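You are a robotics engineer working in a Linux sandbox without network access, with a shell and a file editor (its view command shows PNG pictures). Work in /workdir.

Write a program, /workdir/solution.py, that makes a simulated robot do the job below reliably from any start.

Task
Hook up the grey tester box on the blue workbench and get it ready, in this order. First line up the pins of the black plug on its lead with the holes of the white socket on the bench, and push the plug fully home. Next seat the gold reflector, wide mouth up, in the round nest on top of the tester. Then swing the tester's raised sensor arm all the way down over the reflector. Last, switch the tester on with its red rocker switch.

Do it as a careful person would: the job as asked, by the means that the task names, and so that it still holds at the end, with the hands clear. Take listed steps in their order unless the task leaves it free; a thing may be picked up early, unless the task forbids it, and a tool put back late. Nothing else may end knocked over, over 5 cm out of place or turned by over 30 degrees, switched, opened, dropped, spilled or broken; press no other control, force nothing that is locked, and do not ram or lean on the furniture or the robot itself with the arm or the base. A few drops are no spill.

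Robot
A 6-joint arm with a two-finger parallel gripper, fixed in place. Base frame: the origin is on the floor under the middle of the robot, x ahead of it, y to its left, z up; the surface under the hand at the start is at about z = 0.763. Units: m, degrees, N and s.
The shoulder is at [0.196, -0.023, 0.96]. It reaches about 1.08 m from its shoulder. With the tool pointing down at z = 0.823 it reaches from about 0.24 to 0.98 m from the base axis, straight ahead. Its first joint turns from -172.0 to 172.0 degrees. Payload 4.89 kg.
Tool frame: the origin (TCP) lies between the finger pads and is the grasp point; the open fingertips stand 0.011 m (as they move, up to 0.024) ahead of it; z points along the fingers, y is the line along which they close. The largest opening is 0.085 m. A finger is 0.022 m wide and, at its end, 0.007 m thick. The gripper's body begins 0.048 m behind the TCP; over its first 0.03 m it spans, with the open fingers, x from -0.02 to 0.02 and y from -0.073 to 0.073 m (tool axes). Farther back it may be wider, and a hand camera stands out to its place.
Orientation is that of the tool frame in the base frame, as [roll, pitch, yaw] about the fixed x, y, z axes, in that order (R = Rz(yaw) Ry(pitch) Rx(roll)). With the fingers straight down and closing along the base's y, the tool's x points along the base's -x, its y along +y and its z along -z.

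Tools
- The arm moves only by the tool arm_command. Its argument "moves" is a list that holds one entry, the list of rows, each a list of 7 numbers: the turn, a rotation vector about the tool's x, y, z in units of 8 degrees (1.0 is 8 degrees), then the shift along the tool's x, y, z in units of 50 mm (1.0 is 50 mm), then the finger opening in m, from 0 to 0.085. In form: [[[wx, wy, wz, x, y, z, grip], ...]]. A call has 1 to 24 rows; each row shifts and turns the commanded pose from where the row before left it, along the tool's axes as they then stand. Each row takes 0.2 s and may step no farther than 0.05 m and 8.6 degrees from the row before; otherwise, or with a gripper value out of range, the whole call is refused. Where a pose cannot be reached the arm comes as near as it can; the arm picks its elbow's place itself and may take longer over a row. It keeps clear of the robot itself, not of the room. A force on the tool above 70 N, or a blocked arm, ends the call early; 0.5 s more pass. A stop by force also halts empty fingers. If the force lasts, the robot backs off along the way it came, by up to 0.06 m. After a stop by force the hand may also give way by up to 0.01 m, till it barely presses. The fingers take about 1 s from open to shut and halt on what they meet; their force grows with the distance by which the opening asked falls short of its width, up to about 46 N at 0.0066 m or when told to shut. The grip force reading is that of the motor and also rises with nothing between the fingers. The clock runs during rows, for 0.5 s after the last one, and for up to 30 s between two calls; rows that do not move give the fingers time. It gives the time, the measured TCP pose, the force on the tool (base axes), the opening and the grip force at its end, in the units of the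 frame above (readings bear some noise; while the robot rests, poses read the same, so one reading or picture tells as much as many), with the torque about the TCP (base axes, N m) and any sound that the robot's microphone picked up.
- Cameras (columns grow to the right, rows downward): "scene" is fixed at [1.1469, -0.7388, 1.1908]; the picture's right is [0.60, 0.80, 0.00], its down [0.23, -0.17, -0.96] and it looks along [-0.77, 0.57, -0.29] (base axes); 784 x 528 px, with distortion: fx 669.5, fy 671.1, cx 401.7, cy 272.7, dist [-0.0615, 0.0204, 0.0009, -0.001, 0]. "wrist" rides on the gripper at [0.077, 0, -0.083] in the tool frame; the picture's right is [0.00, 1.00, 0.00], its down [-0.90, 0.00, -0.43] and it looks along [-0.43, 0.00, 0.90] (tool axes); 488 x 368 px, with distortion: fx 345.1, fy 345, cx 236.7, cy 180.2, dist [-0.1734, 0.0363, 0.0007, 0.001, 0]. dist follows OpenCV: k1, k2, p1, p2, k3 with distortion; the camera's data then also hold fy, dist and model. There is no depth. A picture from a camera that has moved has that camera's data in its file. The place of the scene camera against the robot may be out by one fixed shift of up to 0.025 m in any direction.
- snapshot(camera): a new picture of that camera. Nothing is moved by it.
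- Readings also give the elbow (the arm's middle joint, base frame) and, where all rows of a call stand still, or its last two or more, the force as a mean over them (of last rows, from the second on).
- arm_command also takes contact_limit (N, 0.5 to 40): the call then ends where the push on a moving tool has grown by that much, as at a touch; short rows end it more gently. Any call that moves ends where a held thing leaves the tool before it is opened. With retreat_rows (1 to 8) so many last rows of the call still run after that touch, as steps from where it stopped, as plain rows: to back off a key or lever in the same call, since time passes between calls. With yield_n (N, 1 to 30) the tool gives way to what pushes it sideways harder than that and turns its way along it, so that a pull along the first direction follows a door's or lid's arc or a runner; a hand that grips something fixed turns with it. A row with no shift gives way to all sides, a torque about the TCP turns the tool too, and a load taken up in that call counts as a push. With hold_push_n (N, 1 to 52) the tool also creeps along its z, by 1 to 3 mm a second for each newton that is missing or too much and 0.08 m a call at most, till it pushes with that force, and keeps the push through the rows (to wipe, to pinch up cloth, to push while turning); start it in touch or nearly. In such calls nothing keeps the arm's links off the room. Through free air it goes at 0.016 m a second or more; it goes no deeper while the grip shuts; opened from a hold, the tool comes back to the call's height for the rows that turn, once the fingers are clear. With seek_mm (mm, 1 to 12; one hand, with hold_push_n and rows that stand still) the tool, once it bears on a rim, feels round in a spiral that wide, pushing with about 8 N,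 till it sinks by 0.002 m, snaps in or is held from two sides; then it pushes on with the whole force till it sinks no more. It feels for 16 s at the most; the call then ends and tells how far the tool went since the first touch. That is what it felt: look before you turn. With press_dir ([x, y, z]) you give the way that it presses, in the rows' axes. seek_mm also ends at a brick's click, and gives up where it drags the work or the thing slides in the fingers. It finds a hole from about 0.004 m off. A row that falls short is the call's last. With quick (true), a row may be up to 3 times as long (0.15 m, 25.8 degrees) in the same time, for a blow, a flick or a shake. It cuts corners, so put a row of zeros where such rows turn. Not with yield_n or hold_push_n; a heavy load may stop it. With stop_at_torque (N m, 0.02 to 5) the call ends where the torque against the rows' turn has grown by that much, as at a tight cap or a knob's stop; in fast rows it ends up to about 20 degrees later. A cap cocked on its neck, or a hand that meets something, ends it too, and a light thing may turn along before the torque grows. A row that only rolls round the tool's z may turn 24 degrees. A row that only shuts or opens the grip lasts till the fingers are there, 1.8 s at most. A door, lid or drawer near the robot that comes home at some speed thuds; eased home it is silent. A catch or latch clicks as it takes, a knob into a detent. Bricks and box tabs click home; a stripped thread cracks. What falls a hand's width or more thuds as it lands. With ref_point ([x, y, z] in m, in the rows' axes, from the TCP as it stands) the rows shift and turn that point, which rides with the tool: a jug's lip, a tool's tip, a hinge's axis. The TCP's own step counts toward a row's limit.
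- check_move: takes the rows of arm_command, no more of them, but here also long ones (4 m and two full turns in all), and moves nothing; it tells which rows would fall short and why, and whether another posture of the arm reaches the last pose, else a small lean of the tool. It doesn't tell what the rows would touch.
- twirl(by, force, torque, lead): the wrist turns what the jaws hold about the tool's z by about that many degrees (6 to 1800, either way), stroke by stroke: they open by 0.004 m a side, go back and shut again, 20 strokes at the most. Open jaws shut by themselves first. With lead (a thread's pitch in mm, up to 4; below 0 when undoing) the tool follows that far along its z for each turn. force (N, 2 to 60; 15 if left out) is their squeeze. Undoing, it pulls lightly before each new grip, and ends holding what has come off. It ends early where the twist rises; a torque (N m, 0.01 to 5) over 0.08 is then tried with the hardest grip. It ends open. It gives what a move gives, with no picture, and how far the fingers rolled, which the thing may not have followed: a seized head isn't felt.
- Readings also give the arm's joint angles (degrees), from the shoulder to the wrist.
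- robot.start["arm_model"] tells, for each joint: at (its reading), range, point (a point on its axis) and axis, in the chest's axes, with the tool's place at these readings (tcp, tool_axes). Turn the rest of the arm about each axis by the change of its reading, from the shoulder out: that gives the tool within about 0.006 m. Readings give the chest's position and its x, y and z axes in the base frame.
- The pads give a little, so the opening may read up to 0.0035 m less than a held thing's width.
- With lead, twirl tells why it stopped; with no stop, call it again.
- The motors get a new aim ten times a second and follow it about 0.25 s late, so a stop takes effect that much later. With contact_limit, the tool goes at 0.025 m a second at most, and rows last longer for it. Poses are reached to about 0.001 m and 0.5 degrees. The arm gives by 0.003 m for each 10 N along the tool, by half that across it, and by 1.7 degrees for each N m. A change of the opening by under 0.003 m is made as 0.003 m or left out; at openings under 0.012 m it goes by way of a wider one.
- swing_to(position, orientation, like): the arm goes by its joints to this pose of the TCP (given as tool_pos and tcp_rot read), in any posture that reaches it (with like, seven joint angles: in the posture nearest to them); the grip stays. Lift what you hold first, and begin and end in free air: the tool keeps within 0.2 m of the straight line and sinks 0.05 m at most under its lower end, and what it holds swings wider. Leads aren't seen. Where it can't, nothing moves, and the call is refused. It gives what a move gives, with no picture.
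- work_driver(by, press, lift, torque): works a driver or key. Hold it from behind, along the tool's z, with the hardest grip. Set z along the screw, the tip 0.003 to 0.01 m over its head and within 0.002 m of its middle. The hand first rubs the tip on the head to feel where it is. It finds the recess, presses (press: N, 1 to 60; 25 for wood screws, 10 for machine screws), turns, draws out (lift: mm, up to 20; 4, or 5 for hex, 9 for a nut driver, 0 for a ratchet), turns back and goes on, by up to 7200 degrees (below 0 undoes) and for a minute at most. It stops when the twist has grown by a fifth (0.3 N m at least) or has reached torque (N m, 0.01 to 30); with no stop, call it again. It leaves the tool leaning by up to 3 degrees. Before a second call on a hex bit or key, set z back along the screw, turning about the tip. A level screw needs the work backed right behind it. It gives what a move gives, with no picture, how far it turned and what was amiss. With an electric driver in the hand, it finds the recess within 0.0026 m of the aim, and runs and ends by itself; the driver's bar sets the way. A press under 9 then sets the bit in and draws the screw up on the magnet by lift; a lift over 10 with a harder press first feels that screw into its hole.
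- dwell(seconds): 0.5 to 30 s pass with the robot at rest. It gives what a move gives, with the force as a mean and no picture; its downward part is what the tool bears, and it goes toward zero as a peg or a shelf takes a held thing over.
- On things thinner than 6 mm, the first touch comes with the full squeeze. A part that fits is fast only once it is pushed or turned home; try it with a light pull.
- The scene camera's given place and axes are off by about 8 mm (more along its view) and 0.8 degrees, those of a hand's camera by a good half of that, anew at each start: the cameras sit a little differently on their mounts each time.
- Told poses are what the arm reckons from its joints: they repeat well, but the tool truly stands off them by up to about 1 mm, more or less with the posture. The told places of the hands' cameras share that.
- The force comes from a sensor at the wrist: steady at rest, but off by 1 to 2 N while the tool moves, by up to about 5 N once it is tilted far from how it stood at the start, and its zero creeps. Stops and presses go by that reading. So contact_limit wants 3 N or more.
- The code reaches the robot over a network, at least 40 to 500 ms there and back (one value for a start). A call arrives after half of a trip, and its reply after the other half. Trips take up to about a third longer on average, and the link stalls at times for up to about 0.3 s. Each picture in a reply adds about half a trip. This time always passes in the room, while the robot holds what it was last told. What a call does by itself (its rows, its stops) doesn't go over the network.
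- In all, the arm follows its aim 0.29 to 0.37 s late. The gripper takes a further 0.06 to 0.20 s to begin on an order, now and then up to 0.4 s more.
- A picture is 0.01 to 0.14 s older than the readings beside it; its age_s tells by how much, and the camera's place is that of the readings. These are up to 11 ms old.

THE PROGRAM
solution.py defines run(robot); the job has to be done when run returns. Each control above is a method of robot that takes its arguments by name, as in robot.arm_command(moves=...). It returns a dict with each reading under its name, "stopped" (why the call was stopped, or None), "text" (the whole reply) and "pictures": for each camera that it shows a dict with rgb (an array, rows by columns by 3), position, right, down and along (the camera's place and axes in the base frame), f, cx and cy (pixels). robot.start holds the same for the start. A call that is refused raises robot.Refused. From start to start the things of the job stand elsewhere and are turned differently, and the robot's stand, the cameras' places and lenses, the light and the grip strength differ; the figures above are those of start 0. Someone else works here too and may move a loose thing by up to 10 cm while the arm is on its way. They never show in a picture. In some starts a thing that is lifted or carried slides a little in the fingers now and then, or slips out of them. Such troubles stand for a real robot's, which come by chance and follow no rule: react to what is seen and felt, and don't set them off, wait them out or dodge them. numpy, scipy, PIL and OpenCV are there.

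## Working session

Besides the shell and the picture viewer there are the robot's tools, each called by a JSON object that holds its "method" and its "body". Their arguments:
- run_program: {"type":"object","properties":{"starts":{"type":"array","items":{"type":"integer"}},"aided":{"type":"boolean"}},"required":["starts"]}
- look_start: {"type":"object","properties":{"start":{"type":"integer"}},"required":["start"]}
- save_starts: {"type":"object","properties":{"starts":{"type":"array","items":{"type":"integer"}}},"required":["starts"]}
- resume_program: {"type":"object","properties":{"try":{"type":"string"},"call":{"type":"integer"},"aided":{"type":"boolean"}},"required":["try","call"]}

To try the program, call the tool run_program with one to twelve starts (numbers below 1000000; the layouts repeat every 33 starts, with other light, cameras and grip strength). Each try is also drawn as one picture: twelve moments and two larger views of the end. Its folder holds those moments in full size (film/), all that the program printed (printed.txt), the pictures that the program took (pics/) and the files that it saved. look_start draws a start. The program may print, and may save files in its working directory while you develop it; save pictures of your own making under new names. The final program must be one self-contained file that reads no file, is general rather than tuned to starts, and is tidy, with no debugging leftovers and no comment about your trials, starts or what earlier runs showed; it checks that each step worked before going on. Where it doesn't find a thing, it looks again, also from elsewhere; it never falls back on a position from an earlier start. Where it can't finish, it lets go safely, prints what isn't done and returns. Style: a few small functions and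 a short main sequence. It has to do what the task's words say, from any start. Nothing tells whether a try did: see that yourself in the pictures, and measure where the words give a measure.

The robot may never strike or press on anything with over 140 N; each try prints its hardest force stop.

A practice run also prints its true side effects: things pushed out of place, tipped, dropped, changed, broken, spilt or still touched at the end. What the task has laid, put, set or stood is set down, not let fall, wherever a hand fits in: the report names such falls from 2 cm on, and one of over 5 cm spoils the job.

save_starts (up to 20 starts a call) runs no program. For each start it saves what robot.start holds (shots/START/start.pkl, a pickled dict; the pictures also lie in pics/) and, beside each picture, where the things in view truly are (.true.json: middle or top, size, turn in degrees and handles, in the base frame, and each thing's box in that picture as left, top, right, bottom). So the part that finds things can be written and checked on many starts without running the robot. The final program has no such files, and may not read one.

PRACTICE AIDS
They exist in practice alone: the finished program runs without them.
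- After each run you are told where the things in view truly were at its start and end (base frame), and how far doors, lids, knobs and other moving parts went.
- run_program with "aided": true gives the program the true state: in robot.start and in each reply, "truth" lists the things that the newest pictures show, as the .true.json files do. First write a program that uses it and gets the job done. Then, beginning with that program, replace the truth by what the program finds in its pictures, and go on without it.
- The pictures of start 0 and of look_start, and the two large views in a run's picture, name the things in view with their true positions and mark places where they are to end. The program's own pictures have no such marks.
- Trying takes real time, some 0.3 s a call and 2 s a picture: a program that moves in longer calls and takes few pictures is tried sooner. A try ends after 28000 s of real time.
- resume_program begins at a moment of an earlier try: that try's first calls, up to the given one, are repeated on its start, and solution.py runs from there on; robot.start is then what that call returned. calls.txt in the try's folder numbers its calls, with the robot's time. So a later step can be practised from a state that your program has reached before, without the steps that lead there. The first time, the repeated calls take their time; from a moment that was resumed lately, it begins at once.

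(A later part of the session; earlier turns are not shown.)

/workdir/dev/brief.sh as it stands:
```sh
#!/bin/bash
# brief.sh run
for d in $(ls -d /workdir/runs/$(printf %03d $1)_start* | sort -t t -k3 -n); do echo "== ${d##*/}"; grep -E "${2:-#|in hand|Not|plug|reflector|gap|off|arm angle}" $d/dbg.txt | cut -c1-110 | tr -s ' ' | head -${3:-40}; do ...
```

{"method": "run_program", "body": {"starts": [8,17,18,19]}}

```text
start 8: the program ran to its end; ended at 205 s after 103 calls; force stops 0; side effects: none; picture: runs/011_start8/film.png
truly, at the start (base frame, m): tester plug middle [0.945, -0.129, 0.79], turned -25.0 degrees; socket middle [0.848, -0.092, 0.797], turned 45.0 degrees; gold reflector middle [0.387, -0.117, 0.79], turned -164.0 degrees; tester nest top [0.575, -0.448, 0.811], turned 45.0 degrees; sensor arm middle [0.538, -0.314, 0.919], turned to 120.0 degrees (shut 0.0, open 120.0); power switch middle [0.67, -0.437, 0.817], turned to -12.0 degrees (shut -12.0, open 12.0)
truly, at the end (base frame, m): tester plug middle [0.848, -0.091, 0.815], turned 45.0 degrees; socket middle [0.848, -0.092, 0.797], turned 45.0 degrees; gold reflector middle [0.576, -0.45, 0.835], turned -24.0 degrees; tester nest top [0.575, -0.448, 0.811], turned 45.0 degrees; sensor arm middle [0.579, -0.427, 0.919], turned to -0.0 degrees (shut 0.0, open 120.0); power switch middle [0.671, -0.439, 0.817], turned to 12.0 degrees (shut -12.0, open 12.0); test button middle [0.7, -0.408, 0.816], slid to -0.0 (shut 0.0, open 0.003); ink pad middle [0.77, -0.516, 0.774], turned 45.0 degrees; tester lead middle [0.779, -0.231, 0.796]; count button middle [0.885, -0.396, 0.806], slid to -0.0 (shut 0.0, open 0.003); reset button middle [0.911, -0.37, 0.806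], slid to -0.0 (shut 0.0, open 0.003); rubber stamp middle [0.89, -0.495, 0.805], turned 45.0 degrees; black lens tray middle [0.433, -0.526, 0.775], turned 42.0 degrees; bench scale middle [1.01, -0.255, 0.775], turned 41.0 degrees
truly, parts that move: sensor arm turns from 0 (shut) to 120 (open) degrees: 120 at the start, -0 to 120 on the way, -0 at the end; power switch turns from -12 (shut) to 12 (open) degrees: -12 at the start, -12 to 12 on the way, 12 at the end; test button slides from 0 (shut) to 3 (open) mm: -0 at the start, -0 to -0 on the way, -0 at the end; count button slides from 0 (shut) to 3 (open) mm: -0 at the start, -0 to -0 on the way, -0 at the end; reset button slides from 0 (shut) to 3 (open) mm: -0 at the start, -0 to -0 on the way, -0 at the end; bench scale tare button slides from 0 (shut) to 2 (open) mm: -0 at the start, -0 to -0 on the way, -0 at the end

start 17: the program ran to its end; ended at 224 s after 109 calls; force stops 0; side effects: none; picture: runs/011_start17/film.png
truly, at the start (base frame, m): tester plug middle [0.747, -0.173, 0.776], turned 68.0 degrees; socket middle [0.866, -0.066, 0.782], turned 49.0 degrees; gold reflector middle [0.535, -0.18, 0.775], turned 42.0 degrees; tester nest top [0.619, -0.441, 0.796], turned 49.0 degrees; sensor arm middle [0.573, -0.309, 0.904], turned to 120.0 degrees (shut 0.0, open 120.0); power switch middle [0.713, -0.424, 0.802], turned to -12.0 degrees (shut -12.0, open 12.0); frosted lens middle [0.452, -0.499, 0.757], turned 49.0 degrees; black lens tray middle [0.483, -0.529, 0.76], turned 46.0 degrees; reflector middle [0.371, -0.605, 0.779], turned -139.0 degrees; frosted lens middle [0.516, -0.56, 0.757], turned 49.0 degrees; reflector middle [0.435, -0.666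, 0.779], turned -176.0 degrees; reflector middle [0.313, -0.676, 0.779], turned -115.0 degrees; grey work tray middle [0.35, -0.704, 0.766], turned 51.0 degrees; reflector middle [0.384, -0.729, 0.779], turned 78.0 degrees; test button middle [0.741, -0.392, 0.801], slid to -0.0 (shut 0.0, open 0.003); tester lead middle [0.667, -0.228, 0.763]
truly, at the end (base frame, m): tester plug middle [0.866, -0.066, 0.799], turned 49.0 degrees; socket middle [0.866, -0.066, 0.782], turned 49.0 degrees; gold reflector middle [0.62, -0.441, 0.82], turned -63.0 degrees; tester nest top [0.619, -0.441, 0.796], turned 49.0 degrees; sensor arm middle [0.621, -0.42, 0.904], turned to -0.0 degrees (shut 0.0, open 120.0); power switch middle [0.714, -0.425, 0.802], turned to 12.0 degrees (shut -12.0, open 12.0); test button middle [0.741, -0.392, 0.801], slid to -0.0 (shut 0.0, open 0.003); ink pad middle [0.818, -0.495, 0.759], turned 49.0 degrees; tester lead middle [0.747, -0.175, 0.772]; count button middle [0.925, -0.367, 0.791], slid to -0.0 (shut 0.0, open 0.003); frosted lens middle [0.516, -0.56, 0.757], turned 49.0 degrees; reset button middle [0.949, -0.34, 0.791], slid to -0.0 (shut 0.0, open 0.003); rubber stamp middle [0.936, -0.465, 0.79], turned 49.0 degrees; black lens tray middle [0.483, -0.529, 0.76], turned 46.0 degrees; frosted lens middle [0.452, -0.499, 0.757], turned 49.0 degrees; bagged clear lens middle [0.631, -0.73, 0.766], turned 134.0 degrees
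truly, parts that move: sensor arm turns from 0 (shut) to 120 (open) degrees: 120 at the start, -0 to 120 on the way, -0 at the end; power switch turns from -12 (shut) to 12 (open) degrees: -12 at the start, -12 to 12 on the way, 12 at the end; test button slides from 0 (shut) to 3 (open) mm: -0 at the start, -0 to -0 on the way, -0 at the end; count button slides from 0 (shut) to 3 (open) mm: -0 at the start, -0 to -0 on the way, -0 at the end; reset button slides from 0 (shut) to 3 (open) mm: -0 at the start, -0 to -0 on the way, -0 at the end; bench scale tare button slides from 0 (shut) to 2 (open) mm: -0 at the start, -0 to -0 on the way, -0 at the end

start 18: the program ran to its end; ended at 252 s after 107 calls; force stops 0; side effects: none; picture: runs/011_start18/film.png
truly, at the start (base frame, m): tester plug middle [0.548, -0.269, 0.792], turned 167.0 degrees; socket middle [0.794, -0.173, 0.799], turned 41.0 degrees; gold reflector middle [0.222, -0.31, 0.791], turned -164.0 degrees; tester nest top [0.497, -0.51, 0.813], turned 41.0 degrees; sensor arm middle [0.47, -0.373, 0.921], turned to 120.0 degrees (shut 0.0, open 120.0); power switch middle [0.593, -0.505, 0.818], turned to -12.0 degrees (shut -12.0, open 12.0); tester lead middle [0.546, -0.323, 0.779]; test button middle [0.625, -0.478, 0.817], slid to -0.0 (shut 0.0, open 0.003)
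truly, at the end (base frame, m): tester plug middle [0.794, -0.173, 0.816], turned 41.0 degrees; socket middle [0.794, -0.173, 0.799], turned 41.0 degrees; gold reflector middle [0.497, -0.51, 0.836], turned 91.0 degrees; tester nest top [0.497, -0.51, 0.813], turned 41.0 degrees; sensor arm middle [0.503, -0.489, 0.921], turned to -0.0 degrees (shut 0.0, open 120.0); power switch middle [0.594, -0.506, 0.818], turned to 12.0 degrees (shut -12.0, open 12.0); test button middle [0.625, -0.478, 0.817], slid to -0.0 (shut 0.0, open 0.003); ink pad middle [0.687, -0.591, 0.776], turned 41.0 degrees; tester lead middle [0.663, -0.264, 0.788]; count button middle [0.811, -0.479, 0.807], slid to -0.0 (shut 0.0, open 0.003); frosted lens middle [0.379, -0.613, 0.773], turned 41.0 degrees; reset button middle [0.838, -0.455, 0.807], slid to -0.0 (shut 0.0, open 0.003); black lens tray middle [0.351, -0.577, 0.777], turned 38.0 degrees; rubber stamp middle [0.808, -0.578, 0.807], turned 41.0 degrees; frosted lens middle [0.324, -0.544, 0.773], turned 41.0 degrees; bagged clear lens middle [0.469, -0.797, 0.782], turned 126.0 degrees
truly, parts that move: sensor arm turns from 0 (shut) to 120 (open) degrees: 120 at the start, -0 to 120 on the way, -0 at the end; power switch turns from -12 (shut) to 12 (open) degrees: -12 at the start, -12 to 12 on the way, 12 at the end; test button slides from 0 (shut) to 3 (open) mm: -0 at the start, -0 to -0 on the way, -0 at the end; count button slides from 0 (shut) to 3 (open) mm: -0 at the start, -0 to -0 on the way, -0 at the end; reset button slides from 0 (shut) to 3 (open) mm: -0 at the start, -0 to -0 on the way, -0 at the end; bench scale tare button slides from 0 (shut) to 2 (open) mm: -0 at the start, -0 to -0 on the way, -0 at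 the end

start 19: the program ran to its end; ended at 211 s after 103 calls; force stops 0; side effects: none; picture: runs/011_start19/film.png
truly, at the start (base frame, m): tester plug middle [0.674, -0.172, 0.792], turned -45.0 degrees; socket middle [0.838, -0.132, 0.798], turned 43.0 degrees; gold reflector middle [0.306, -0.36, 0.791], turned 140.0 degrees; tester nest top [0.55, -0.477, 0.812], turned 43.0 degrees; sensor arm middle [0.519, -0.341, 0.92], turned to 120.0 degrees (shut 0.0, open 120.0); power switch middle [0.646, -0.47, 0.818], turned to -12.0 degrees (shut -12.0, open 12.0)
truly, at the end (base frame, m): tester plug middle [0.838, -0.132, 0.815], turned 42.0 degrees; socket middle [0.838, -0.132, 0.798], turned 43.0 degrees; gold reflector middle [0.551, -0.478, 0.836], turned -85.0 degrees; tester nest top [0.55, -0.477, 0.812], turned 43.0 degrees; sensor arm middle [0.555, -0.456, 0.92], turned to -0.0 degrees (shut 0.0, open 120.0); power switch middle [0.647, -0.471, 0.818], turned to 12.0 degrees (shut -12.0, open 12.0); test button middle [0.677, -0.442, 0.817], slid to -0.0 (shut 0.0, open 0.003); ink pad middle [0.742, -0.553, 0.775], turned 43.0 degrees; tester lead middle [0.701, -0.224, 0.795]; count button middle [0.863, -0.437, 0.807], slid to -0.0 (shut 0.0, open 0.003); frosted lens middle [0.435, -0.583, 0.773], turned 43.0 degrees; reset button middle [0.889, -0.413, 0.807], slid to -0.0 (shut 0.0, open 0.003); rubber stamp middle [0.863, -0.536, 0.806], turned 43.0 degrees; black lens tray middle [0.406, -0.548, 0.776], turned 40.0 degrees; frosted lens middle [0.378, -0.515, 0.773], turned 43.0 degrees; bagged clear lens middle [0.53, -0.765, 0.782], turned 128.0 degrees
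truly, parts that move: sensor arm turns from 0 (shut) to 120 (open) degrees: 120 at the start, -0 to 120 on the way, -0 at the end; power switch turns from -12 (shut) to 12 (open) degrees: -12 at the start, -12 to 12 on the way, 12 at the end; test button slides from 0 (shut) to 3 (open) mm: -0 at the start, -0 to -0 on the way, -0 at the end; count button slides from 0 (shut) to 3 (open) mm: -0 at the start, -0 to -0 on the way, -0 at the end; reset button slides from 0 (shut) to 3 (open) mm: -0 at the start, -0 to -0 on the way, -0 at the end; bench scale tare button slides from 0 (shut) to 2 (open) mm: -0 at the start, -0 to -0 on the way, -0 at the end
```

```bash
cd /workdir; dev/brief.sh 11 "." 60
```

```text
== 011_start8
 20 found [ 0.5748 -0.4487 0.812 ] [ 0.8478 -0.0918 0.8093] 119.5 [ 4.53 -6.69 -2.14 -1.11 3.15 6.03] 44.6
 29 plug [ 0.9442 -0.1316 0.8002] -26.1 11.4 0.71 3.76
 29 grip -71 71 1.4 (180, 0, 0.009, 0)
 32 recheck [ 0.3 0.3 -0.5] 0.89
 34 width 0.0361
 36 in hand [ 3. -0.2 8.9] [-0.3 -8.8 0.9] 0.92
 38 touch [ 0.4 -0.2 -0.1]
 39 pushed [ 1.1 -0.2 -18.9] snap
 46 gap [-0. 0.2 0.4] 0.88 1.0
 56 reflector [ 0.3872 -0.1175 0.8135] 1.2 0.9
 56 off [ 99.6 367.4 -45.5]
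 56 grip 0.0 (0, 0)
 60 recheck [-0. -0. 1.6] 0.69
 62 width 0.0745
 65 in hand [ 1.2 0. -5.8] 2.2 0.86
 67 set [-0.7 -0.6 -0.5]
 78 reflector [ 0.5762 -0.4503 0.8591] 1.8 0.7
 78 off [-0.1 -2.2 0.1]
 84 knob 119.3 [-5.7, 3.0, 1.1]
 85 knob 3.7 [-3.8, 0.5, 0.7]
 93 arm angle 0.0
 95 display 0.09 0.12
 99 switch 8 [ 75.1 -71.4 34.2] 1.2
100 switch 14 [ 75.4 -72.6 31.6] 3.8
103 display 0.27 1.72
== 011_start17
 26 found [ 0.62 -0.442 0.7975] [ 0.8666 -0.0664 0.7945] 120.0 [ 3.43 -2.53 0.75 -7.04 5.1 -8.12] 49.2
 35 plug [ 0.7479 -0.1731 0.7866] 68.6 0.5 0.9 6.39
 35 grip 19 -19 0.9 (0, 0, 0.009, 0)
 38 recheck [-0.4 -0.3 -0.5] 0.91
 40 width 0.0359
 42 in hand [-0.5 0.8 10. ] [0.5 1.2 0.4] 0.92
 44 touch [-1. -0.8 -6.3]
 45 pushed [ -1.1 -0.7 -19.8] snap
 52 gap [ 0.6 0. -0.1] 0.89 1.2
 62 reflector [ 0.5357 -0.1802 0.799 ] 1.2 0.9
 62 off [143.2 234.8 -45.5]
 62 grip 0.1 (330, 0)
 66 recheck [ 0. -0.1 1.3] 0.9
 68 width 0.0744
 71 in hand [-0.4 -0. -4.9] 0.4 0.9
 73 set [ 0.6 -0.1 -0.1]
 84 reflector [ 0.6208 -0.4415 0.8444] 2.6 0.62
 84 off [ 0.9 -0.2 -0.1]
 90 knob 119.8 [-5.2, 3.9, 0.6]
 91 knob 4.2 [-3.0, 1.9, -0.3]
 99 arm angle 0.0
101 display 0.09 0.13
105 switch 8 [ 74.5 -71.2 34. ] 1.0
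106 switch 14 [ 75. -72. 30.8] 4.2
109 display 0.27 1.85
== 011_start18
 24 found [ 0.4974 -0.5097 0.8125] [ 0.7942 -0.1721 0.8097] 120.0 [ 2.33 3.58 -2.14 -1.84 -3.13 -3.17] 41.0
 33 plug [ 0.5478 -0.2686 0.8013] 166.8 3.1 0.8 4.35
 33 grip 126 -126 0.9 (0, 0, 0.009, 0)
 36 recheck [ 0.7 0.4 -0.5] 0.78
 38 width 0.0361
 40 in hand [ 0.3 -0.1 8.6] [-0.2 1.8 0.6] 0.86
 42 touch [ 0. -0.1 -1.1]
 43 pushed [ -0.5 0.3 -18.9] snap
 50 gap [0. 0.2 0.4] 0.88 1.2
 60 reflector [ 0.2218 -0.3104 0.8143] 0.8 0.91
 60 off [-77.2 331.3 -45.2]
 60 grip 0.1 (330, 0)
 64 recheck [-0. -0.2 1.5] 0.82
 66 width 0.0737
 69 in hand [-0.8 0. -5.7] 0.2 0.92
 71 set [ 0.1 -0. 0.3]
 82 reflector [ 0.4977 -0.5095 0.8592] 1.1 0.69
 82 off [ 0.3 -0. -0.3]
 88 knob 119.8 [-6.9, 5.7, 0.4]
 89 knob 5.2 [-2.8, 1.1, 0.0]
 97 arm angle 0.0
 99 display 0.1 0.13
103 switch 8 [ 75. -71.4 35.9] 0.4
104 switch 14 [ 74.7 -72.2 32.4] 3.9
107 display 0.3 2.09
== 011_start19
 20 found [ 0.5507 -0.4766 0.8136] [ 0.8377 -0.1312 0.8104] 120.0 [ 1.04 -2.02 -0.99 1.18 3.47 -6.4 ] 42.5
 29 plug [ 0.6746 -0.171 0.8021] -45.4 4.5 0.93 6.67
 29 grip -88 88 1.4 (180, 0, 0.009, 0)
 32 recheck [ 0.2 0.2 -0.1] 0.93
 34 width 0.0359
 36 in hand [0.7 0.1 8.8] [ 0.1 -4.1 -0.7] 0.9
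 38 touch [ 1.3 -0. -0.4]
 39 pushed [ 1.7 0.1 -18.8] snap
 46 gap [ 0.1 -0.1 -0.4] 0.89 0.6
 56 reflector [ 0.3066 -0.3601 0.8148] 1.2 0.91
 56 off [-100.9 251. -45.8]
 56 grip 0.0 (0, 0)
 60 recheck [-0.1 -0.2 1.3] 0.88
 62 width 0.0745
 65 in hand [-0.1 -0. -6.2] 1.0 0.89
 67 set [-0.6 -0.6 -0.2]
 78 reflector [ 0.5513 -0.4778 0.8604] 1.4 0.77
 78 off [-0.4 -1.3 -0.2]
 84 knob 119.8 [-5.7, 2.8, 0.4]
 85 knob 4.5 [-4.9, 3.1, 1.1]
 93 arm angle 0.0
 95 display 0.09 0.14
 99 switch 8 [ 75.3 -71.6 33. ] 1.6
100 switch 14 [ 75.3 -72.1 30.8] 3.8
103 display 0.3 2.07
```

View /workdir/runs/011_start8/film.png

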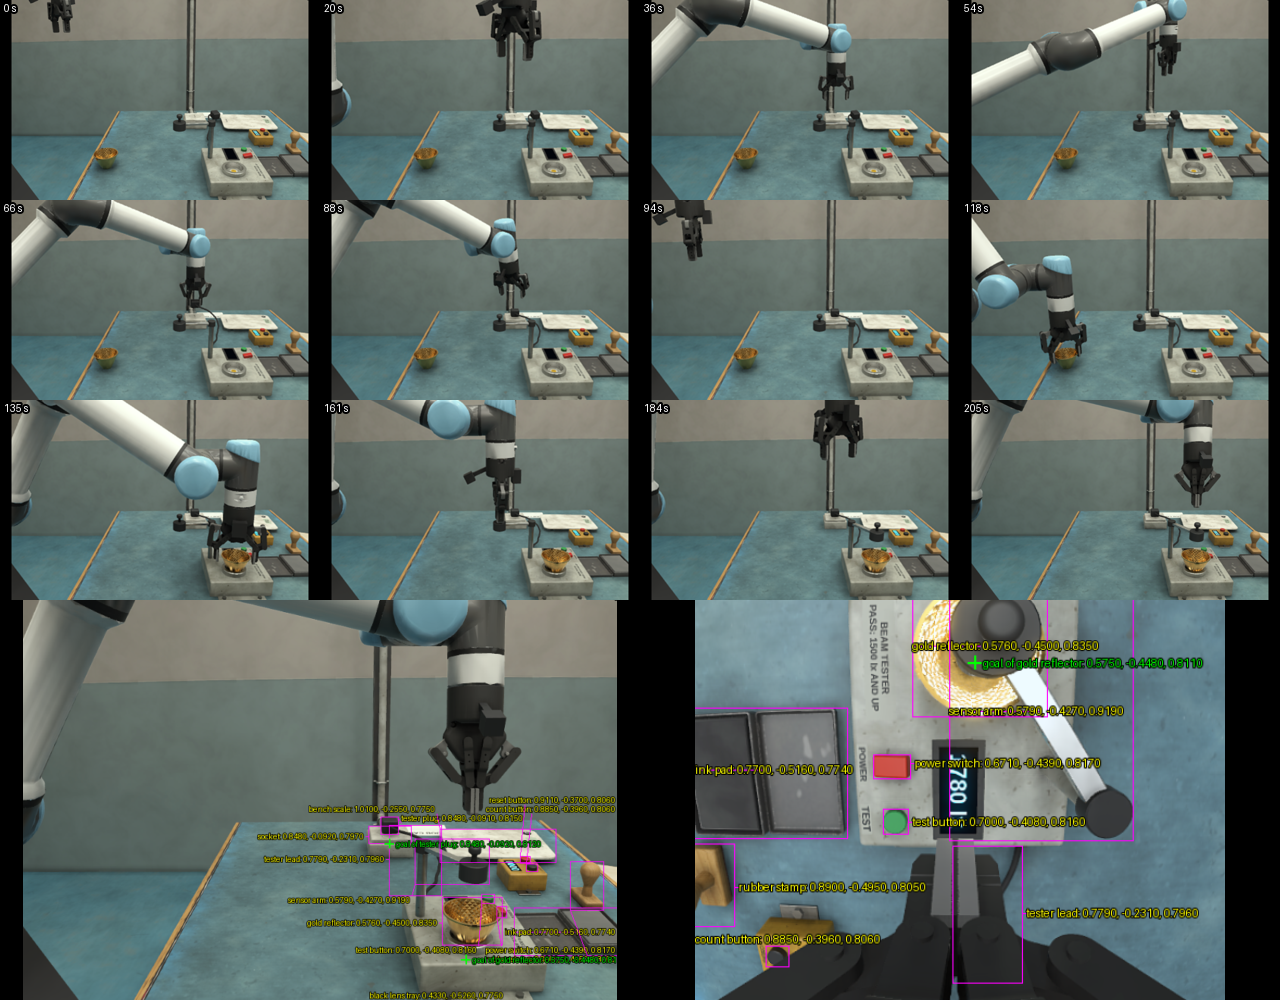

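{"method": "run_program", "body": {"starts": [33,34,35,36,37,38,39,40,41,42]}}

```text
start 33: the program ran to its end; ended at 212 s after 104 calls; force stops 0; side effects: none; picture: runs/012_start33/film.png
truly, at the start (base frame, m): tester plug middle [0.703, -0.182, 0.787], turned 171.0 degrees; socket middle [0.806, -0.122, 0.794], turned 47.0 degrees; gold reflector middle [0.204, -0.296, 0.786], turned -47.0 degrees; tester nest top [0.545, -0.487, 0.808], turned 47.0 degrees; sensor arm middle [0.504, -0.353, 0.915], turned to 120.0 degrees (shut 0.0, open 120.0); power switch middle [0.639, -0.473, 0.813], turned to -12.0 degrees (shut -12.0, open 12.0)
truly, at the end (base frame, m): tester plug middle [0.806, -0.122, 0.81], turned 47.0 degrees; gold reflector middle [0.546, -0.488, 0.831], turned -152.0 degrees; tester nest top [0.545, -0.487, 0.808], turned 47.0 degrees; sensor arm middle [0.548, -0.466, 0.915], turned to -0.0 degrees (shut 0.0, open 120.0); power switch middle [0.64, -0.474, 0.813], turned to 12.0 degrees (shut -12.0, open 12.0); test button middle [0.669, -0.443, 0.812], slid to -0.0 (shut 0.0, open 0.003); ink pad middle [0.742, -0.548, 0.771], turned 47.0 degrees; tester lead middle [0.686, -0.23, 0.784]; count button middle [0.853, -0.424, 0.802], slid to -0.0 (shut 0.0, open 0.003); frosted lens middle [0.437, -0.601, 0.768], turned 47.0 degrees; rubber stamp middle [0.861, -0.523, 0.802], turned 47.0 degrees; black lens tray middle [0.406, -0.569, 0.772], turned 44.0 degrees; frosted lens middle [0.376, -0.538, 0.768], turned 47.0 degrees; bagged clear lens middle [0.546, -0.776, 0.777], turned 132.0 degrees; lens bag middle [0.529, -0.776, 0.773]; bagged clear lens middle [0.549, -0.778, 0.774], turned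 115.0 degrees
truly, parts that move: sensor arm turns from 0 (shut) to 120 (open) degrees: 120 at the start, -0 to 120 on the way, -0 at the end; power switch turns from -12 (shut) to 12 (open) degrees: -12 at the start, -12 to 12 on the way, 12 at the end; test button slides from 0 (shut) to 3 (open) mm: -0 at the start, -0 to -0 on the way, -0 at the end; count button slides from 0 (shut) to 3 (open) mm: -0 at the start, -0 to -0 on the way, -0 at the end; reset button slides from 0 (shut) to 3 (open) mm: -0 at the start, -0 to -0 on the way, -0 at the end; bench scale tare button slides from 0 (shut) to 2 (open) mm: -0 at the start, -0 to -0 on the way, -0 at the end

start 34: the program ran to its end; ended at 193 s after 105 calls; force stops 0; side effects: none; picture: runs/012_start34/film.png
truly, at the start (base frame, m): tester plug middle [0.768, -0.31, 0.793], turned -75.0 degrees; socket middle [0.843, -0.186, 0.799], turned 44.0 degrees; gold reflector middle [0.214, -0.462, 0.792], turned -117.0 degrees; tester nest top [0.563, -0.538, 0.813], turned 44.0 degrees; sensor arm middle [0.529, -0.402, 0.921], turned to 120.0 degrees (shut 0.0, open 120.0); power switch middle [0.658, -0.528, 0.819], turned to -12.0 degrees (shut -12.0, open 12.0); tester lead middle [0.675, -0.292, 0.782]
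truly, at the end (base frame, m): tester plug middle [0.843, -0.186, 0.816], turned 44.0 degrees; socket middle [0.843, -0.186, 0.799], turned 44.0 degrees; gold reflector middle [0.564, -0.538, 0.837], turned 139.0 degrees; tester nest top [0.563, -0.538, 0.813], turned 44.0 degrees; sensor arm middle [0.567, -0.516, 0.921], turned to -0.0 degrees (shut 0.0, open 120.0); power switch middle [0.659, -0.53, 0.819], turned to 12.0 degrees (shut -12.0, open 12.0); test button middle [0.689, -0.5, 0.817], slid to -0.0 (shut 0.0, open 0.003); ink pad middle [0.756, -0.609, 0.776], turned 44.0 degrees; tester lead middle [0.709, -0.28, 0.796]; count button middle [0.874, -0.491, 0.807], slid to -0.0 (shut 0.0, open 0.003); frosted lens middle [0.449, -0.646, 0.773], turned 44.0 degrees; rubber stamp middle [0.876, -0.59, 0.807], turned 44.0 degrees; black lens tray middle [0.42, -0.612, 0.777], turned 41.0 degrees; frosted lens middle [0.391, -0.58, 0.773], turned 44.0 degrees; lens bag middle [0.532, -0.825, 0.778]; reflector middle [0.359, -0.745, 0.796], turned 179.0 degrees
truly, parts that move: sensor arm turns from 0 (shut) to 120 (open) degrees: 120 at the start, -0 to 120 on the way, -0 at the end; power switch turns from -12 (shut) to 12 (open) degrees: -12 at the start, -12 to 12 on the way, 12 at the end; test button slides from 0 (shut) to 3 (open) mm: -0 at the start, -0 to -0 on the way, -0 at the end; count button slides from 0 (shut) to 3 (open) mm: -0 at the start, -0 to -0 on the way, -0 at the end; reset button slides from 0 (shut) to 3 (open) mm: -0 at the start, -0 to -0 on the way, -0 at the end; bench scale tare button slides from 0 (shut) to 2 (open) mm: -0 at the start, -0 to -0 on the way, -0 at the end

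start 35: the program ran to its end; ended at 211 s after 105 calls; force stops 0; side effects: none; picture: runs/012_start35/film.png
truly, at the start (base frame, m): tester plug middle [0.636, -0.318, 0.774], turned 174.0 degrees; socket middle [0.848, -0.247, 0.781], turned 41.0 degrees; gold reflector middle [0.462, -0.287, 0.774], turned 85.0 degrees; tester nest top [0.552, -0.585, 0.795], turned 41.0 degrees; sensor arm middle [0.525, -0.448, 0.903], turned to 120.0 degrees (shut 0.0, open 120.0); power switch middle [0.648, -0.58, 0.801], turned to -12.0 degrees (shut -12.0, open 12.0); tester lead middle [0.628, -0.37, 0.763]
truly, at the end (base frame, m): tester plug middle [0.848, -0.247, 0.798], turned 41.0 degrees; socket middle [0.848, -0.247, 0.781], turned 41.0 degrees; gold reflector middle [0.553, -0.586, 0.819], turned -140.0 degrees; tester nest top [0.552, -0.585, 0.795], turned 41.0 degrees; sensor arm middle [0.558, -0.564, 0.903], turned to -0.0 degrees (shut 0.0, open 120.0); power switch middle [0.649, -0.581, 0.801], turned to 12.0 degrees (shut -12.0, open 12.0); test button middle [0.68, -0.553, 0.799], slid to -0.0 (shut 0.0, open 0.003); ink pad middle [0.742, -0.665, 0.758], turned 41.0 degrees; tester lead middle [0.717, -0.341, 0.772]; count button middle [0.866, -0.553, 0.789], slid to -0.0 (shut 0.0, open 0.003); frosted lens middle [0.434, -0.688, 0.755], turned 41.0 degrees; reset button middle [0.893, -0.53, 0.789], slid to -0.0 (shut 0.0, open 0.003); rubber stamp middle [0.863, -0.652, 0.789], turned 41.0 degrees; black lens tray middle [0.406, -0.653, 0.759], turned 38.0 degrees; lens bag middle [0.508, -0.871, 0.76]; bench scale middle [0.999, -0.421, 0.759], turned 37.0 degrees
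truly, parts that move: sensor arm turns from 0 (shut) to 120 (open) degrees: 120 at the start, -0 to 120 on the way, -0 at the end; power switch turns from -12 (shut) to 12 (open) degrees: -12 at the start, -12 to 12 on the way, 12 at the end; test button slides from 0 (shut) to 3 (open) mm: -0 at the start, -0 to -0 on the way, -0 at the end; count button slides from 0 (shut) to 3 (open) mm: -0 at the start, -0 to -0 on the way, -0 at the end; reset button slides from 0 (shut) to 3 (open) mm: -0 at the start, -0 to -0 on the way, -0 at the end; bench scale tare button slides from 0 (shut) to 2 (open) mm: -0 at the start, -0 to -0 on the way, -0 at the end

start 36: the program ran to its end; ended at 205 s after 107 calls; force stops 0; side effects: none; picture: runs/012_start36/film.png
truly, at the start (base frame, m): tester plug middle [0.689, -0.133, 0.788], turned 128.0 degrees; socket middle [0.862, -0.056, 0.794], turned 49.0 degrees; gold reflector middle [0.316, -0.39, 0.787], turned 101.0 degrees; tester nest top [0.616, -0.431, 0.808], turned 49.0 degrees; sensor arm middle [0.569, -0.299, 0.916], turned to 120.0 degrees (shut 0.0, open 120.0); power switch middle [0.71, -0.413, 0.814], turned to -12.0 degrees (shut -12.0, open 12.0); frosted lens middle [0.449, -0.489, 0.769], turned 49.0 degrees; black lens tray middle [0.48, -0.518, 0.772], turned 46.0 degrees; test button middle [0.738, -0.382, 0.813], slid to -0.0 (shut 0.0, open 0.003); frosted lens middle [0.513, -0.549, 0.769], turned 49.0 degrees; tester lead middle [0.659, -0.212, 0.775]; reflector middle [0.368, -0.595, 0.791], turned -139.0 degrees; reflector middle [0.432, -0.656, 0.791], turned -175.0 degrees
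truly, at the end (base frame, m): tester plug middle [0.862, -0.056, 0.811], turned 49.0 degrees; socket middle [0.862, -0.056, 0.794], turned 49.0 degrees; gold reflector middle [0.615, -0.43, 0.832], turned -4.0 degrees; tester nest top [0.616, -0.431, 0.808], turned 49.0 degrees; sensor arm middle [0.618, -0.409, 0.916], turned to -0.0 degrees (shut 0.0, open 120.0); power switch middle [0.711, -0.414, 0.814], turned to 12.0 degrees (shut -12.0, open 12.0); test button middle [0.738, -0.382, 0.813], slid to -0.0 (shut 0.0, open 0.003); ink pad middle [0.814, -0.484, 0.772], turned 49.0 degrees; tester lead middle [0.745, -0.166, 0.783]; count button middle [0.922, -0.356, 0.803], slid to -0.0 (shut 0.0, open 0.003); reset button middle [0.945, -0.329, 0.803], slid to -0.0 (shut 0.0, open 0.003); frosted lens middle [0.513, -0.549, 0.769], turned 49.0 degrees; rubber stamp middle [0.933, -0.455, 0.802], turned 49.0 degrees; black lens tray middle [0.48, -0.518, 0.772], turned 46.0 degrees; frosted lens middle [0.449, -0.489, 0.769], turned 49.0 degrees; bagged clear lens middle [0.628, -0.72, 0.778], turned 134.0 degrees
truly, parts that move: sensor arm turns from 0 (shut) to 120 (open) degrees: 120 at the start, -0 to 120 on the way, -0 at the end; power switch turns from -12 (shut) to 12 (open) degrees: -12 at the start, -12 to 12 on the way, 12 at the end; test button slides from 0 (shut) to 3 (open) mm: -0 at the start, -0 to -0 on the way, -0 at the end; count button slides from 0 (shut) to 3 (open) mm: -0 at the start, -0 to -0 on the way, -0 at the end; reset button slides from 0 (shut) to 3 (open) mm: -0 at the start, -0 to -0 on the way, -0 at the end; bench scale tare button slides from 0 (shut) to 2 (open) mm: -0 at the start, -0 to -0 on the way, -0 at the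 end

start 37: the program ran to its end; ended at 221 s after 104 calls; force stops 0; side effects: none; picture: runs/012_start37/film.png
truly, at the start (base frame, m): tester plug middle [0.815, -0.321, 0.781], turned -115.0 degrees; socket middle [0.862, -0.082, 0.789], turned 51.0 degrees; gold reflector middle [0.458, -0.131, 0.781], turned 38.0 degrees; tester nest top [0.627, -0.464, 0.803], turned 51.0 degrees; sensor arm middle [0.577, -0.334, 0.91], turned to 120.0 degrees (shut 0.0, open 120.0); power switch middle [0.72, -0.444, 0.808], turned to -12.0 degrees (shut -12.0, open 12.0)
truly, at the end (base frame, m): tester plug middle [0.862, -0.081, 0.805], turned 51.0 degrees; socket middle [0.862, -0.082, 0.789], turned 51.0 degrees; gold reflector middle [0.628, -0.463, 0.826], turned -97.0 degrees; tester nest top [0.627, -0.464, 0.803], turned 51.0 degrees; sensor arm middle [0.628, -0.443, 0.91], turned to -0.0 degrees (shut 0.0, open 120.0); power switch middle [0.721, -0.444, 0.808], turned to 12.0 degrees (shut -12.0, open 12.0); test button middle [0.747, -0.412, 0.807], slid to -0.0 (shut 0.0, open 0.003); ink pad middle [0.827, -0.512, 0.766], turned 51.0 degrees; tester lead middle [0.743, -0.192, 0.781]; count button middle [0.93, -0.38, 0.797], slid to -0.0 (shut 0.0, open 0.003); frosted lens middle [0.527, -0.586, 0.763], turned 51.0 degrees; reset button middle [0.953, -0.353, 0.797], slid to -0.0 (shut 0.0, open 0.003); rubber stamp middle [0.944, -0.478, 0.796], turned 51.0 degrees; black lens tray middle [0.494, -0.556, 0.766], turned 48.0 degrees; frosted lens middle [0.462, -0.527, 0.763], turned 51.0 degrees; reflector middle [0.384, -0.636, 0.785], turned -138.0 degrees
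truly, parts that move: sensor arm turns from 0 (shut) to 120 (open) degrees: 120 at the start, -0 to 120 on the way, -0 at the end; power switch turns from -12 (shut) to 12 (open) degrees: -12 at the start, -12 to 12 on the way, 12 at the end; test button slides from 0 (shut) to 3 (open) mm: -0 at the start, -0 to -0 on the way, -0 at the end; count button slides from 0 (shut) to 3 (open) mm: -0 at the start, -0 to -0 on the way, -0 at the end; reset button slides from 0 (shut) to 3 (open) mm: -0 at the start, -0 to -0 on the way, -0 at the end; bench scale tare button slides from 0 (shut) to 2 (open) mm: -0 at the start, -0 to -0 on the way, -0 at the end
solution.py:883: RuntimeWarning: invalid value encountered in arccos
  steep = np.degrees(np.arccos(-tool[2, 2]))

start 38: the program ran to its end; ended at 263 s after 124 calls; force stops 0; side effects: none; picture: runs/012_start38/film.png
truly, at the start (base frame, m): tester plug middle [0.713, -0.179, 0.775], turned 58.0 degrees; socket middle [0.812, -0.193, 0.782], turned 44.0 degrees; gold reflector middle [0.333, -0.296, 0.774], turned 144.0 degrees; tester nest top [0.531, -0.543, 0.796], turned 44.0 degrees; sensor arm middle [0.497, -0.408, 0.903], turned to 120.0 degrees (shut 0.0, open 120.0); power switch middle [0.626, -0.535, 0.801], turned to -12.0 degrees (shut -12.0, open 12.0); reflector middle [0.269, -0.684, 0.778], turned -145.0 degrees; frosted lens middle [0.359, -0.585, 0.756], turned 44.0 degrees; reflector middle [0.204, -0.749, 0.778], turned -121.0 degrees; black lens tray middle [0.387, -0.618, 0.759], turned 41.0 degrees; reflector middle [0.327, -0.75, 0.778], turned 179.0 degrees
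truly, at the end (base frame, m): tester plug middle [0.812, -0.193, 0.798], turned 44.0 degrees; socket middle [0.812, -0.193, 0.782], turned 44.0 degrees; gold reflector middle [0.531, -0.542, 0.819], turned 9.0 degrees; tester nest top [0.531, -0.543, 0.796], turned 44.0 degrees; sensor arm middle [0.535, -0.522, 0.903], turned to -0.0 degrees (shut 0.0, open 120.0); power switch middle [0.627, -0.536, 0.801], turned to 12.0 degrees (shut -12.0, open 12.0); test button middle [0.657, -0.506, 0.8], slid to -0.0 (shut 0.0, open 0.003); ink pad middle [0.724, -0.616, 0.759], turned 44.0 degrees; tester lead middle [0.68, -0.289, 0.774]; count button middle [0.842, -0.498, 0.79], slid to -0.0 (shut 0.0, open 0.003); frosted lens middle [0.417, -0.652, 0.756], turned 44.0 degrees; reset button middle [0.868, -0.473, 0.79], slid to -0.0 (shut 0.0, open 0.003); rubber stamp middle [0.844, -0.597, 0.789], turned 44.0 degrees; black lens tray middle [0.387, -0.618, 0.759], turned 41.0 degrees; frosted lens middle [0.359, -0.585, 0.756], turned 44.0 degrees; bagged clear lens middle [0.515, -0.832, 0.765], turned 129.0 degrees
truly, parts that move: sensor arm turns from 0 (shut) to 120 (open) degrees: 120 at the start, -0 to 120 on the way, -0 at the end; power switch turns from -12 (shut) to 12 (open) degrees: -12 at the start, -12 to 12 on the way, 12 at the end; test button slides from 0 (shut) to 3 (open) mm: -0 at the start, -0 to -0 on the way, -0 at the end; count button slides from 0 (shut) to 3 (open) mm: -0 at the start, -0 to -0 on the way, -0 at the end; reset button slides from 0 (shut) to 3 (open) mm: -0 at the start, -0 to -0 on the way, -0 at the end; bench scale tare button slides from 0 (shut) to 2 (open) mm: -0 at the start, -0 to -0 on the way, -0 at the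 end

start 39: the program ran to its end; ended at 211 s after 110 calls; force stops 0; side effects: none; picture: runs/012_start39/film.png
truly, at the start (base frame, m): tester plug middle [0.795, -0.242, 0.782], turned -141.0 degrees; socket middle [0.903, -0.011, 0.789], turned 52.0 degrees; gold reflector middle [0.394, -0.267, 0.781], turned 82.0 degrees; tester nest top [0.675, -0.398, 0.803], turned 52.0 degrees; sensor arm middle [0.623, -0.268, 0.91], turned to 120.0 degrees (shut 0.0, open 120.0); power switch middle [0.768, -0.376, 0.808], turned to -12.0 degrees (shut -12.0, open 12.0); tester lead middle [0.801, -0.177, 0.771]
truly, at the end (base frame, m): tester plug middle [0.903, -0.011, 0.805], turned 52.0 degrees; socket middle [0.903, -0.011, 0.789], turned 52.0 degrees; gold reflector middle [0.676, -0.398, 0.826], turned -52.0 degrees; tester nest top [0.675, -0.398, 0.803], turned 52.0 degrees; sensor arm middle [0.677, -0.376, 0.91], turned to -0.0 degrees (shut 0.0, open 120.0); power switch middle [0.769, -0.376, 0.808], turned to 12.0 degrees (shut -12.0, open 12.0); test button middle [0.795, -0.343, 0.807], slid to -0.0 (shut 0.0, open 0.003); ink pad middle [0.877, -0.442, 0.766], turned 52.0 degrees; tester lead middle [0.786, -0.121, 0.783]; count button middle [0.977, -0.308, 0.797], slid to -0.0 (shut 0.0, open 0.003); frosted lens middle [0.578, -0.521, 0.763], turned 52.0 degrees; rubber stamp middle [0.993, -0.406, 0.797], turned 52.0 degrees; black lens tray middle [0.544, -0.492, 0.767], turned 49.0 degrees; frosted lens middle [0.512, -0.464, 0.763], turned 52.0 degrees; bagged clear lens middle [0.702, -0.686, 0.772], turned 137.0 degrees; lens bag middle [0.685, -0.687, 0.768]
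truly, parts that move: sensor arm turns from 0 (shut) to 120 (open) degrees: 120 at the start, -0 to 120 on the way, -0 at the end; power switch turns from -12 (shut) to 12 (open) degrees: -12 at the start, -12 to 12 on the way, 12 at the end; test button slides from 0 (shut) to 3 (open) mm: -0 at the start, -0 to -0 on the way, -0 at the end; count button slides from 0 (shut) to 3 (open) mm: -0 at the start, -0 to -0 on the way, -0 at the end; reset button slides from 0 (shut) to 3 (open) mm: -0 at the start, -0 to -0 on the way, -0 at the end; bench scale tare button slides from 0 (shut) to 2 (open) mm: -0 at the start, -0 to -0 on the way, -0 at the end

start 40: the program ran to its end; ended at 224 s after 104 calls; force stops 0; side effects: none; picture: runs/012_start40/film.png
truly, at the start (base frame, m): tester plug middle [0.599, -0.269, 0.783], turned -82.0 degrees; socket middle [0.835, -0.133, 0.791], turned 46.0 degrees; gold reflector middle [0.187, -0.355, 0.783], turned -5.0 degrees; tester nest top [0.571, -0.496, 0.805], turned 46.0 degrees; sensor arm middle [0.531, -0.362, 0.913], turned to 120.0 degrees (shut 0.0, open 120.0); power switch middle [0.666, -0.483, 0.81], turned to -12.0 degrees (shut -12.0, open 12.0); tester lead middle [0.582, -0.268, 0.773]
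truly, at the end (base frame, m): tester plug middle [0.835, -0.132, 0.808], turned 46.0 degrees; socket middle [0.835, -0.133, 0.791], turned 46.0 degrees; gold reflector middle [0.572, -0.497, 0.828], turned -109.0 degrees; tester nest top [0.571, -0.496, 0.805], turned 46.0 degrees; sensor arm middle [0.575, -0.475, 0.913], turned to -0.0 degrees (shut 0.0, open 120.0); power switch middle [0.667, -0.484, 0.81], turned to 12.0 degrees (shut -12.0, open 12.0); test button middle [0.695, -0.453, 0.809], slid to -0.0 (shut 0.0, open 0.003); ink pad middle [0.767, -0.559, 0.768], turned 46.0 degrees; tester lead middle [0.704, -0.23, 0.796]; count button middle [0.88, -0.436, 0.799], slid to -0.0 (shut 0.0, open 0.003); frosted lens middle [0.463, -0.61, 0.765], turned 46.0 degrees; reset button middle [0.905, -0.409, 0.799], slid to -0.0 (shut 0.0, open 0.003); rubber stamp middle [0.887, -0.534, 0.799], turned 46.0 degrees; black lens tray middle [0.432, -0.578, 0.769], turned 43.0 degrees; frosted lens middle [0.402, -0.546, 0.765], turned 46.0 degrees; bagged clear lens middle [0.571, -0.785, 0.774], turned 131.0 degrees
truly, parts that move: sensor arm turns from 0 (shut) to 120 (open) degrees: 120 at the start, -0 to 120 on the way, -0 at the end; power switch turns from -12 (shut) to 12 (open) degrees: -12 at the start, -12 to 12 on the way, 12 at the end; test button slides from 0 (shut) to 3 (open) mm: -0 at the start, -0 to -0 on the way, -0 at the end; count button slides from 0 (shut) to 3 (open) mm: -0 at the start, -0 to -0 on the way, -0 at the end; reset button slides from 0 (shut) to 3 (open) mm: -0 at the start, -0 to -0 on the way, -0 at the end; bench scale tare button slides from 0 (shut) to 2 (open) mm: -0 at the start, -0 to -0 on the way, -0 at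 the end

start 41: the program ran to its end; ended at 224 s after 109 calls; force stops 0; side effects: none; picture: runs/012_start41/film.png
truly, at the start (base frame, m): tester plug middle [0.945, -0.129, 0.79], turned -25.0 degrees; socket middle [0.848, -0.092, 0.797], turned 45.0 degrees; gold reflector middle [0.387, -0.117, 0.79], turned -164.0 degrees; tester nest top [0.575, -0.448, 0.811], turned 45.0 degrees; sensor arm middle [0.538, -0.314, 0.919], turned to 120.0 degrees (shut 0.0, open 120.0); power switch middle [0.67, -0.437, 0.817], turned to -12.0 degrees (shut -12.0, open 12.0); reflector middle [0.316, -0.595, 0.794], turned -143.0 degrees; frosted lens middle [0.405, -0.494, 0.772], turned 45.0 degrees; black lens tray middle [0.433, -0.526, 0.775], turned 42.0 degrees; reflector middle [0.254, -0.662, 0.794], turned -119.0 degrees; reflector middle [0.376, -0.66, 0.794], turned -180.0 degrees; frosted lens middle [0.464, -0.559, 0.772], turned 45.0 degrees
truly, at the end (base frame, m): tester plug middle [0.848, -0.092, 0.814], turned 45.0 degrees; socket middle [0.848, -0.092, 0.797], turned 45.0 degrees; gold reflector middle [0.575, -0.447, 0.835], turned -25.0 degrees; tester nest top [0.575, -0.448, 0.811], turned 45.0 degrees; sensor arm middle [0.579, -0.427, 0.919], turned to -0.0 degrees (shut 0.0, open 120.0); power switch middle [0.671, -0.438, 0.817], turned to 12.0 degrees (shut -12.0, open 12.0); test button middle [0.7, -0.408, 0.816], slid to -0.0 (shut 0.0, open 0.003); ink pad middle [0.77, -0.516, 0.774], turned 45.0 degrees; tester lead middle [0.779, -0.232, 0.795]; count button middle [0.885, -0.396, 0.806], slid to -0.0 (shut 0.0, open 0.003); frosted lens middle [0.464, -0.559, 0.772], turned 45.0 degrees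; reset button middle [0.911, -0.37, 0.806], slid to -0.0 (shut 0.0, open 0.003); rubber stamp middle [0.89, -0.495, 0.805], turned 45.0 degrees; black lens tray middle [0.433, -0.526, 0.775], turned 42.0 degrees; frosted lens middle [0.405, -0.494, 0.772], turned 45.0 degrees; bagged clear lens middle [0.567, -0.737, 0.781], turned 130.0 degrees
truly, parts that move: sensor arm turns from 0 (shut) to 120 (open) degrees: 120 at the start, -0 to 120 on the way, -0 at the end; power switch turns from -12 (shut) to 12 (open) degrees: -12 at the start, -12 to 12 on the way, 12 at the end; test button slides from 0 (shut) to 3 (open) mm: -0 at the start, -0 to -0 on the way, -0 at the end; count button slides from 0 (shut) to 3 (open) mm: -0 at the start, -0 to -0 on the way, -0 at the end; reset button slides from 0 (shut) to 3 (open) mm: -0 at the start, -0 to -0 on the way, -0 at the end; bench scale tare button slides from 0 (shut) to 2 (open) mm: -0 at the start, -0 to -0 on the way, -0 at the end

start 42: the program ran to its end; ended at 215 s after 105 calls; force stops 0; side effects: none; picture: runs/012_start42/film.png
truly, at the start (base frame, m): tester plug middle [0.767, -0.189, 0.78], turned 47.0 degrees; socket middle [0.818, -0.124, 0.787], turned 48.0 degrees; gold reflector middle [0.176, -0.421, 0.779], turned 37.0 degrees; tester nest top [0.567, -0.496, 0.801], turned 48.0 degrees; sensor arm middle [0.522, -0.363, 0.908], turned to 120.0 degrees (shut 0.0, open 120.0); power switch middle [0.661, -0.479, 0.806], turned to -12.0 degrees (shut -12.0, open 12.0); tester lead middle [0.655, -0.253, 0.768]; test button middle [0.689, -0.448, 0.805], slid to -0.0 (shut 0.0, open 0.003); frosted lens middle [0.399, -0.551, 0.761], turned 48.0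 degrees
truly, at the end (base frame, m): tester plug middle [0.819, -0.124, 0.803], turned 48.0 degrees; socket middle [0.818, -0.124, 0.787], turned 48.0 degrees; gold reflector middle [0.567, -0.495, 0.824], turned -68.0 degrees; tester nest top [0.567, -0.496, 0.801], turned 48.0 degrees; sensor arm middle [0.569, -0.474, 0.908], turned to -0.0 degrees (shut 0.0, open 120.0); power switch middle [0.662, -0.48, 0.806], turned to 12.0 degrees (shut -12.0, open 12.0); test button middle [0.689, -0.448, 0.805], slid to -0.0 (shut 0.0, open 0.003); ink pad middle [0.765, -0.552, 0.764], turned 48.0 degrees; tester lead middle [0.696, -0.23, 0.779]; count button middle [0.874, -0.425, 0.795], slid to -0.0 (shut 0.0, open 0.003); frosted lens middle [0.462, -0.613, 0.761], turned 48.0 degrees; reset button middle [0.898, -0.398, 0.795], slid to -0.0 (shut 0.0, open 0.003); rubber stamp middle [0.883, -0.524, 0.795], turned 48.0 degrees; black lens tray middle [0.43, -0.581, 0.765], turned 45.0 degrees; frosted lens middle [0.399, -0.551, 0.761], turned 48.0 degrees; lens bag middle [0.558, -0.784, 0.766]
truly, parts that move: sensor arm turns from 0 (shut) to 120 (open) degrees: 120 at the start, -0 to 120 on the way, -0 at the end; power switch turns from -12 (shut) to 12 (open) degrees: -12 at the start, -12 to 12 on the way, 12 at the end; test button slides from 0 (shut) to 3 (open) mm: -0 at the start, -0 to -0 on the way, -0 at the end; count button slides from 0 (shut) to 3 (open) mm: -0 at the start, -0 to -0 on the way, -0 at the end; reset button slides from 0 (shut) to 3 (open) mm: -0 at the start, -0 to -0 on the way, -0 at the end; bench scale tare button slides from 0 (shut) to 2 (open) mm: -0 at the start, -0 to -0 on the way, -0 at the end
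```

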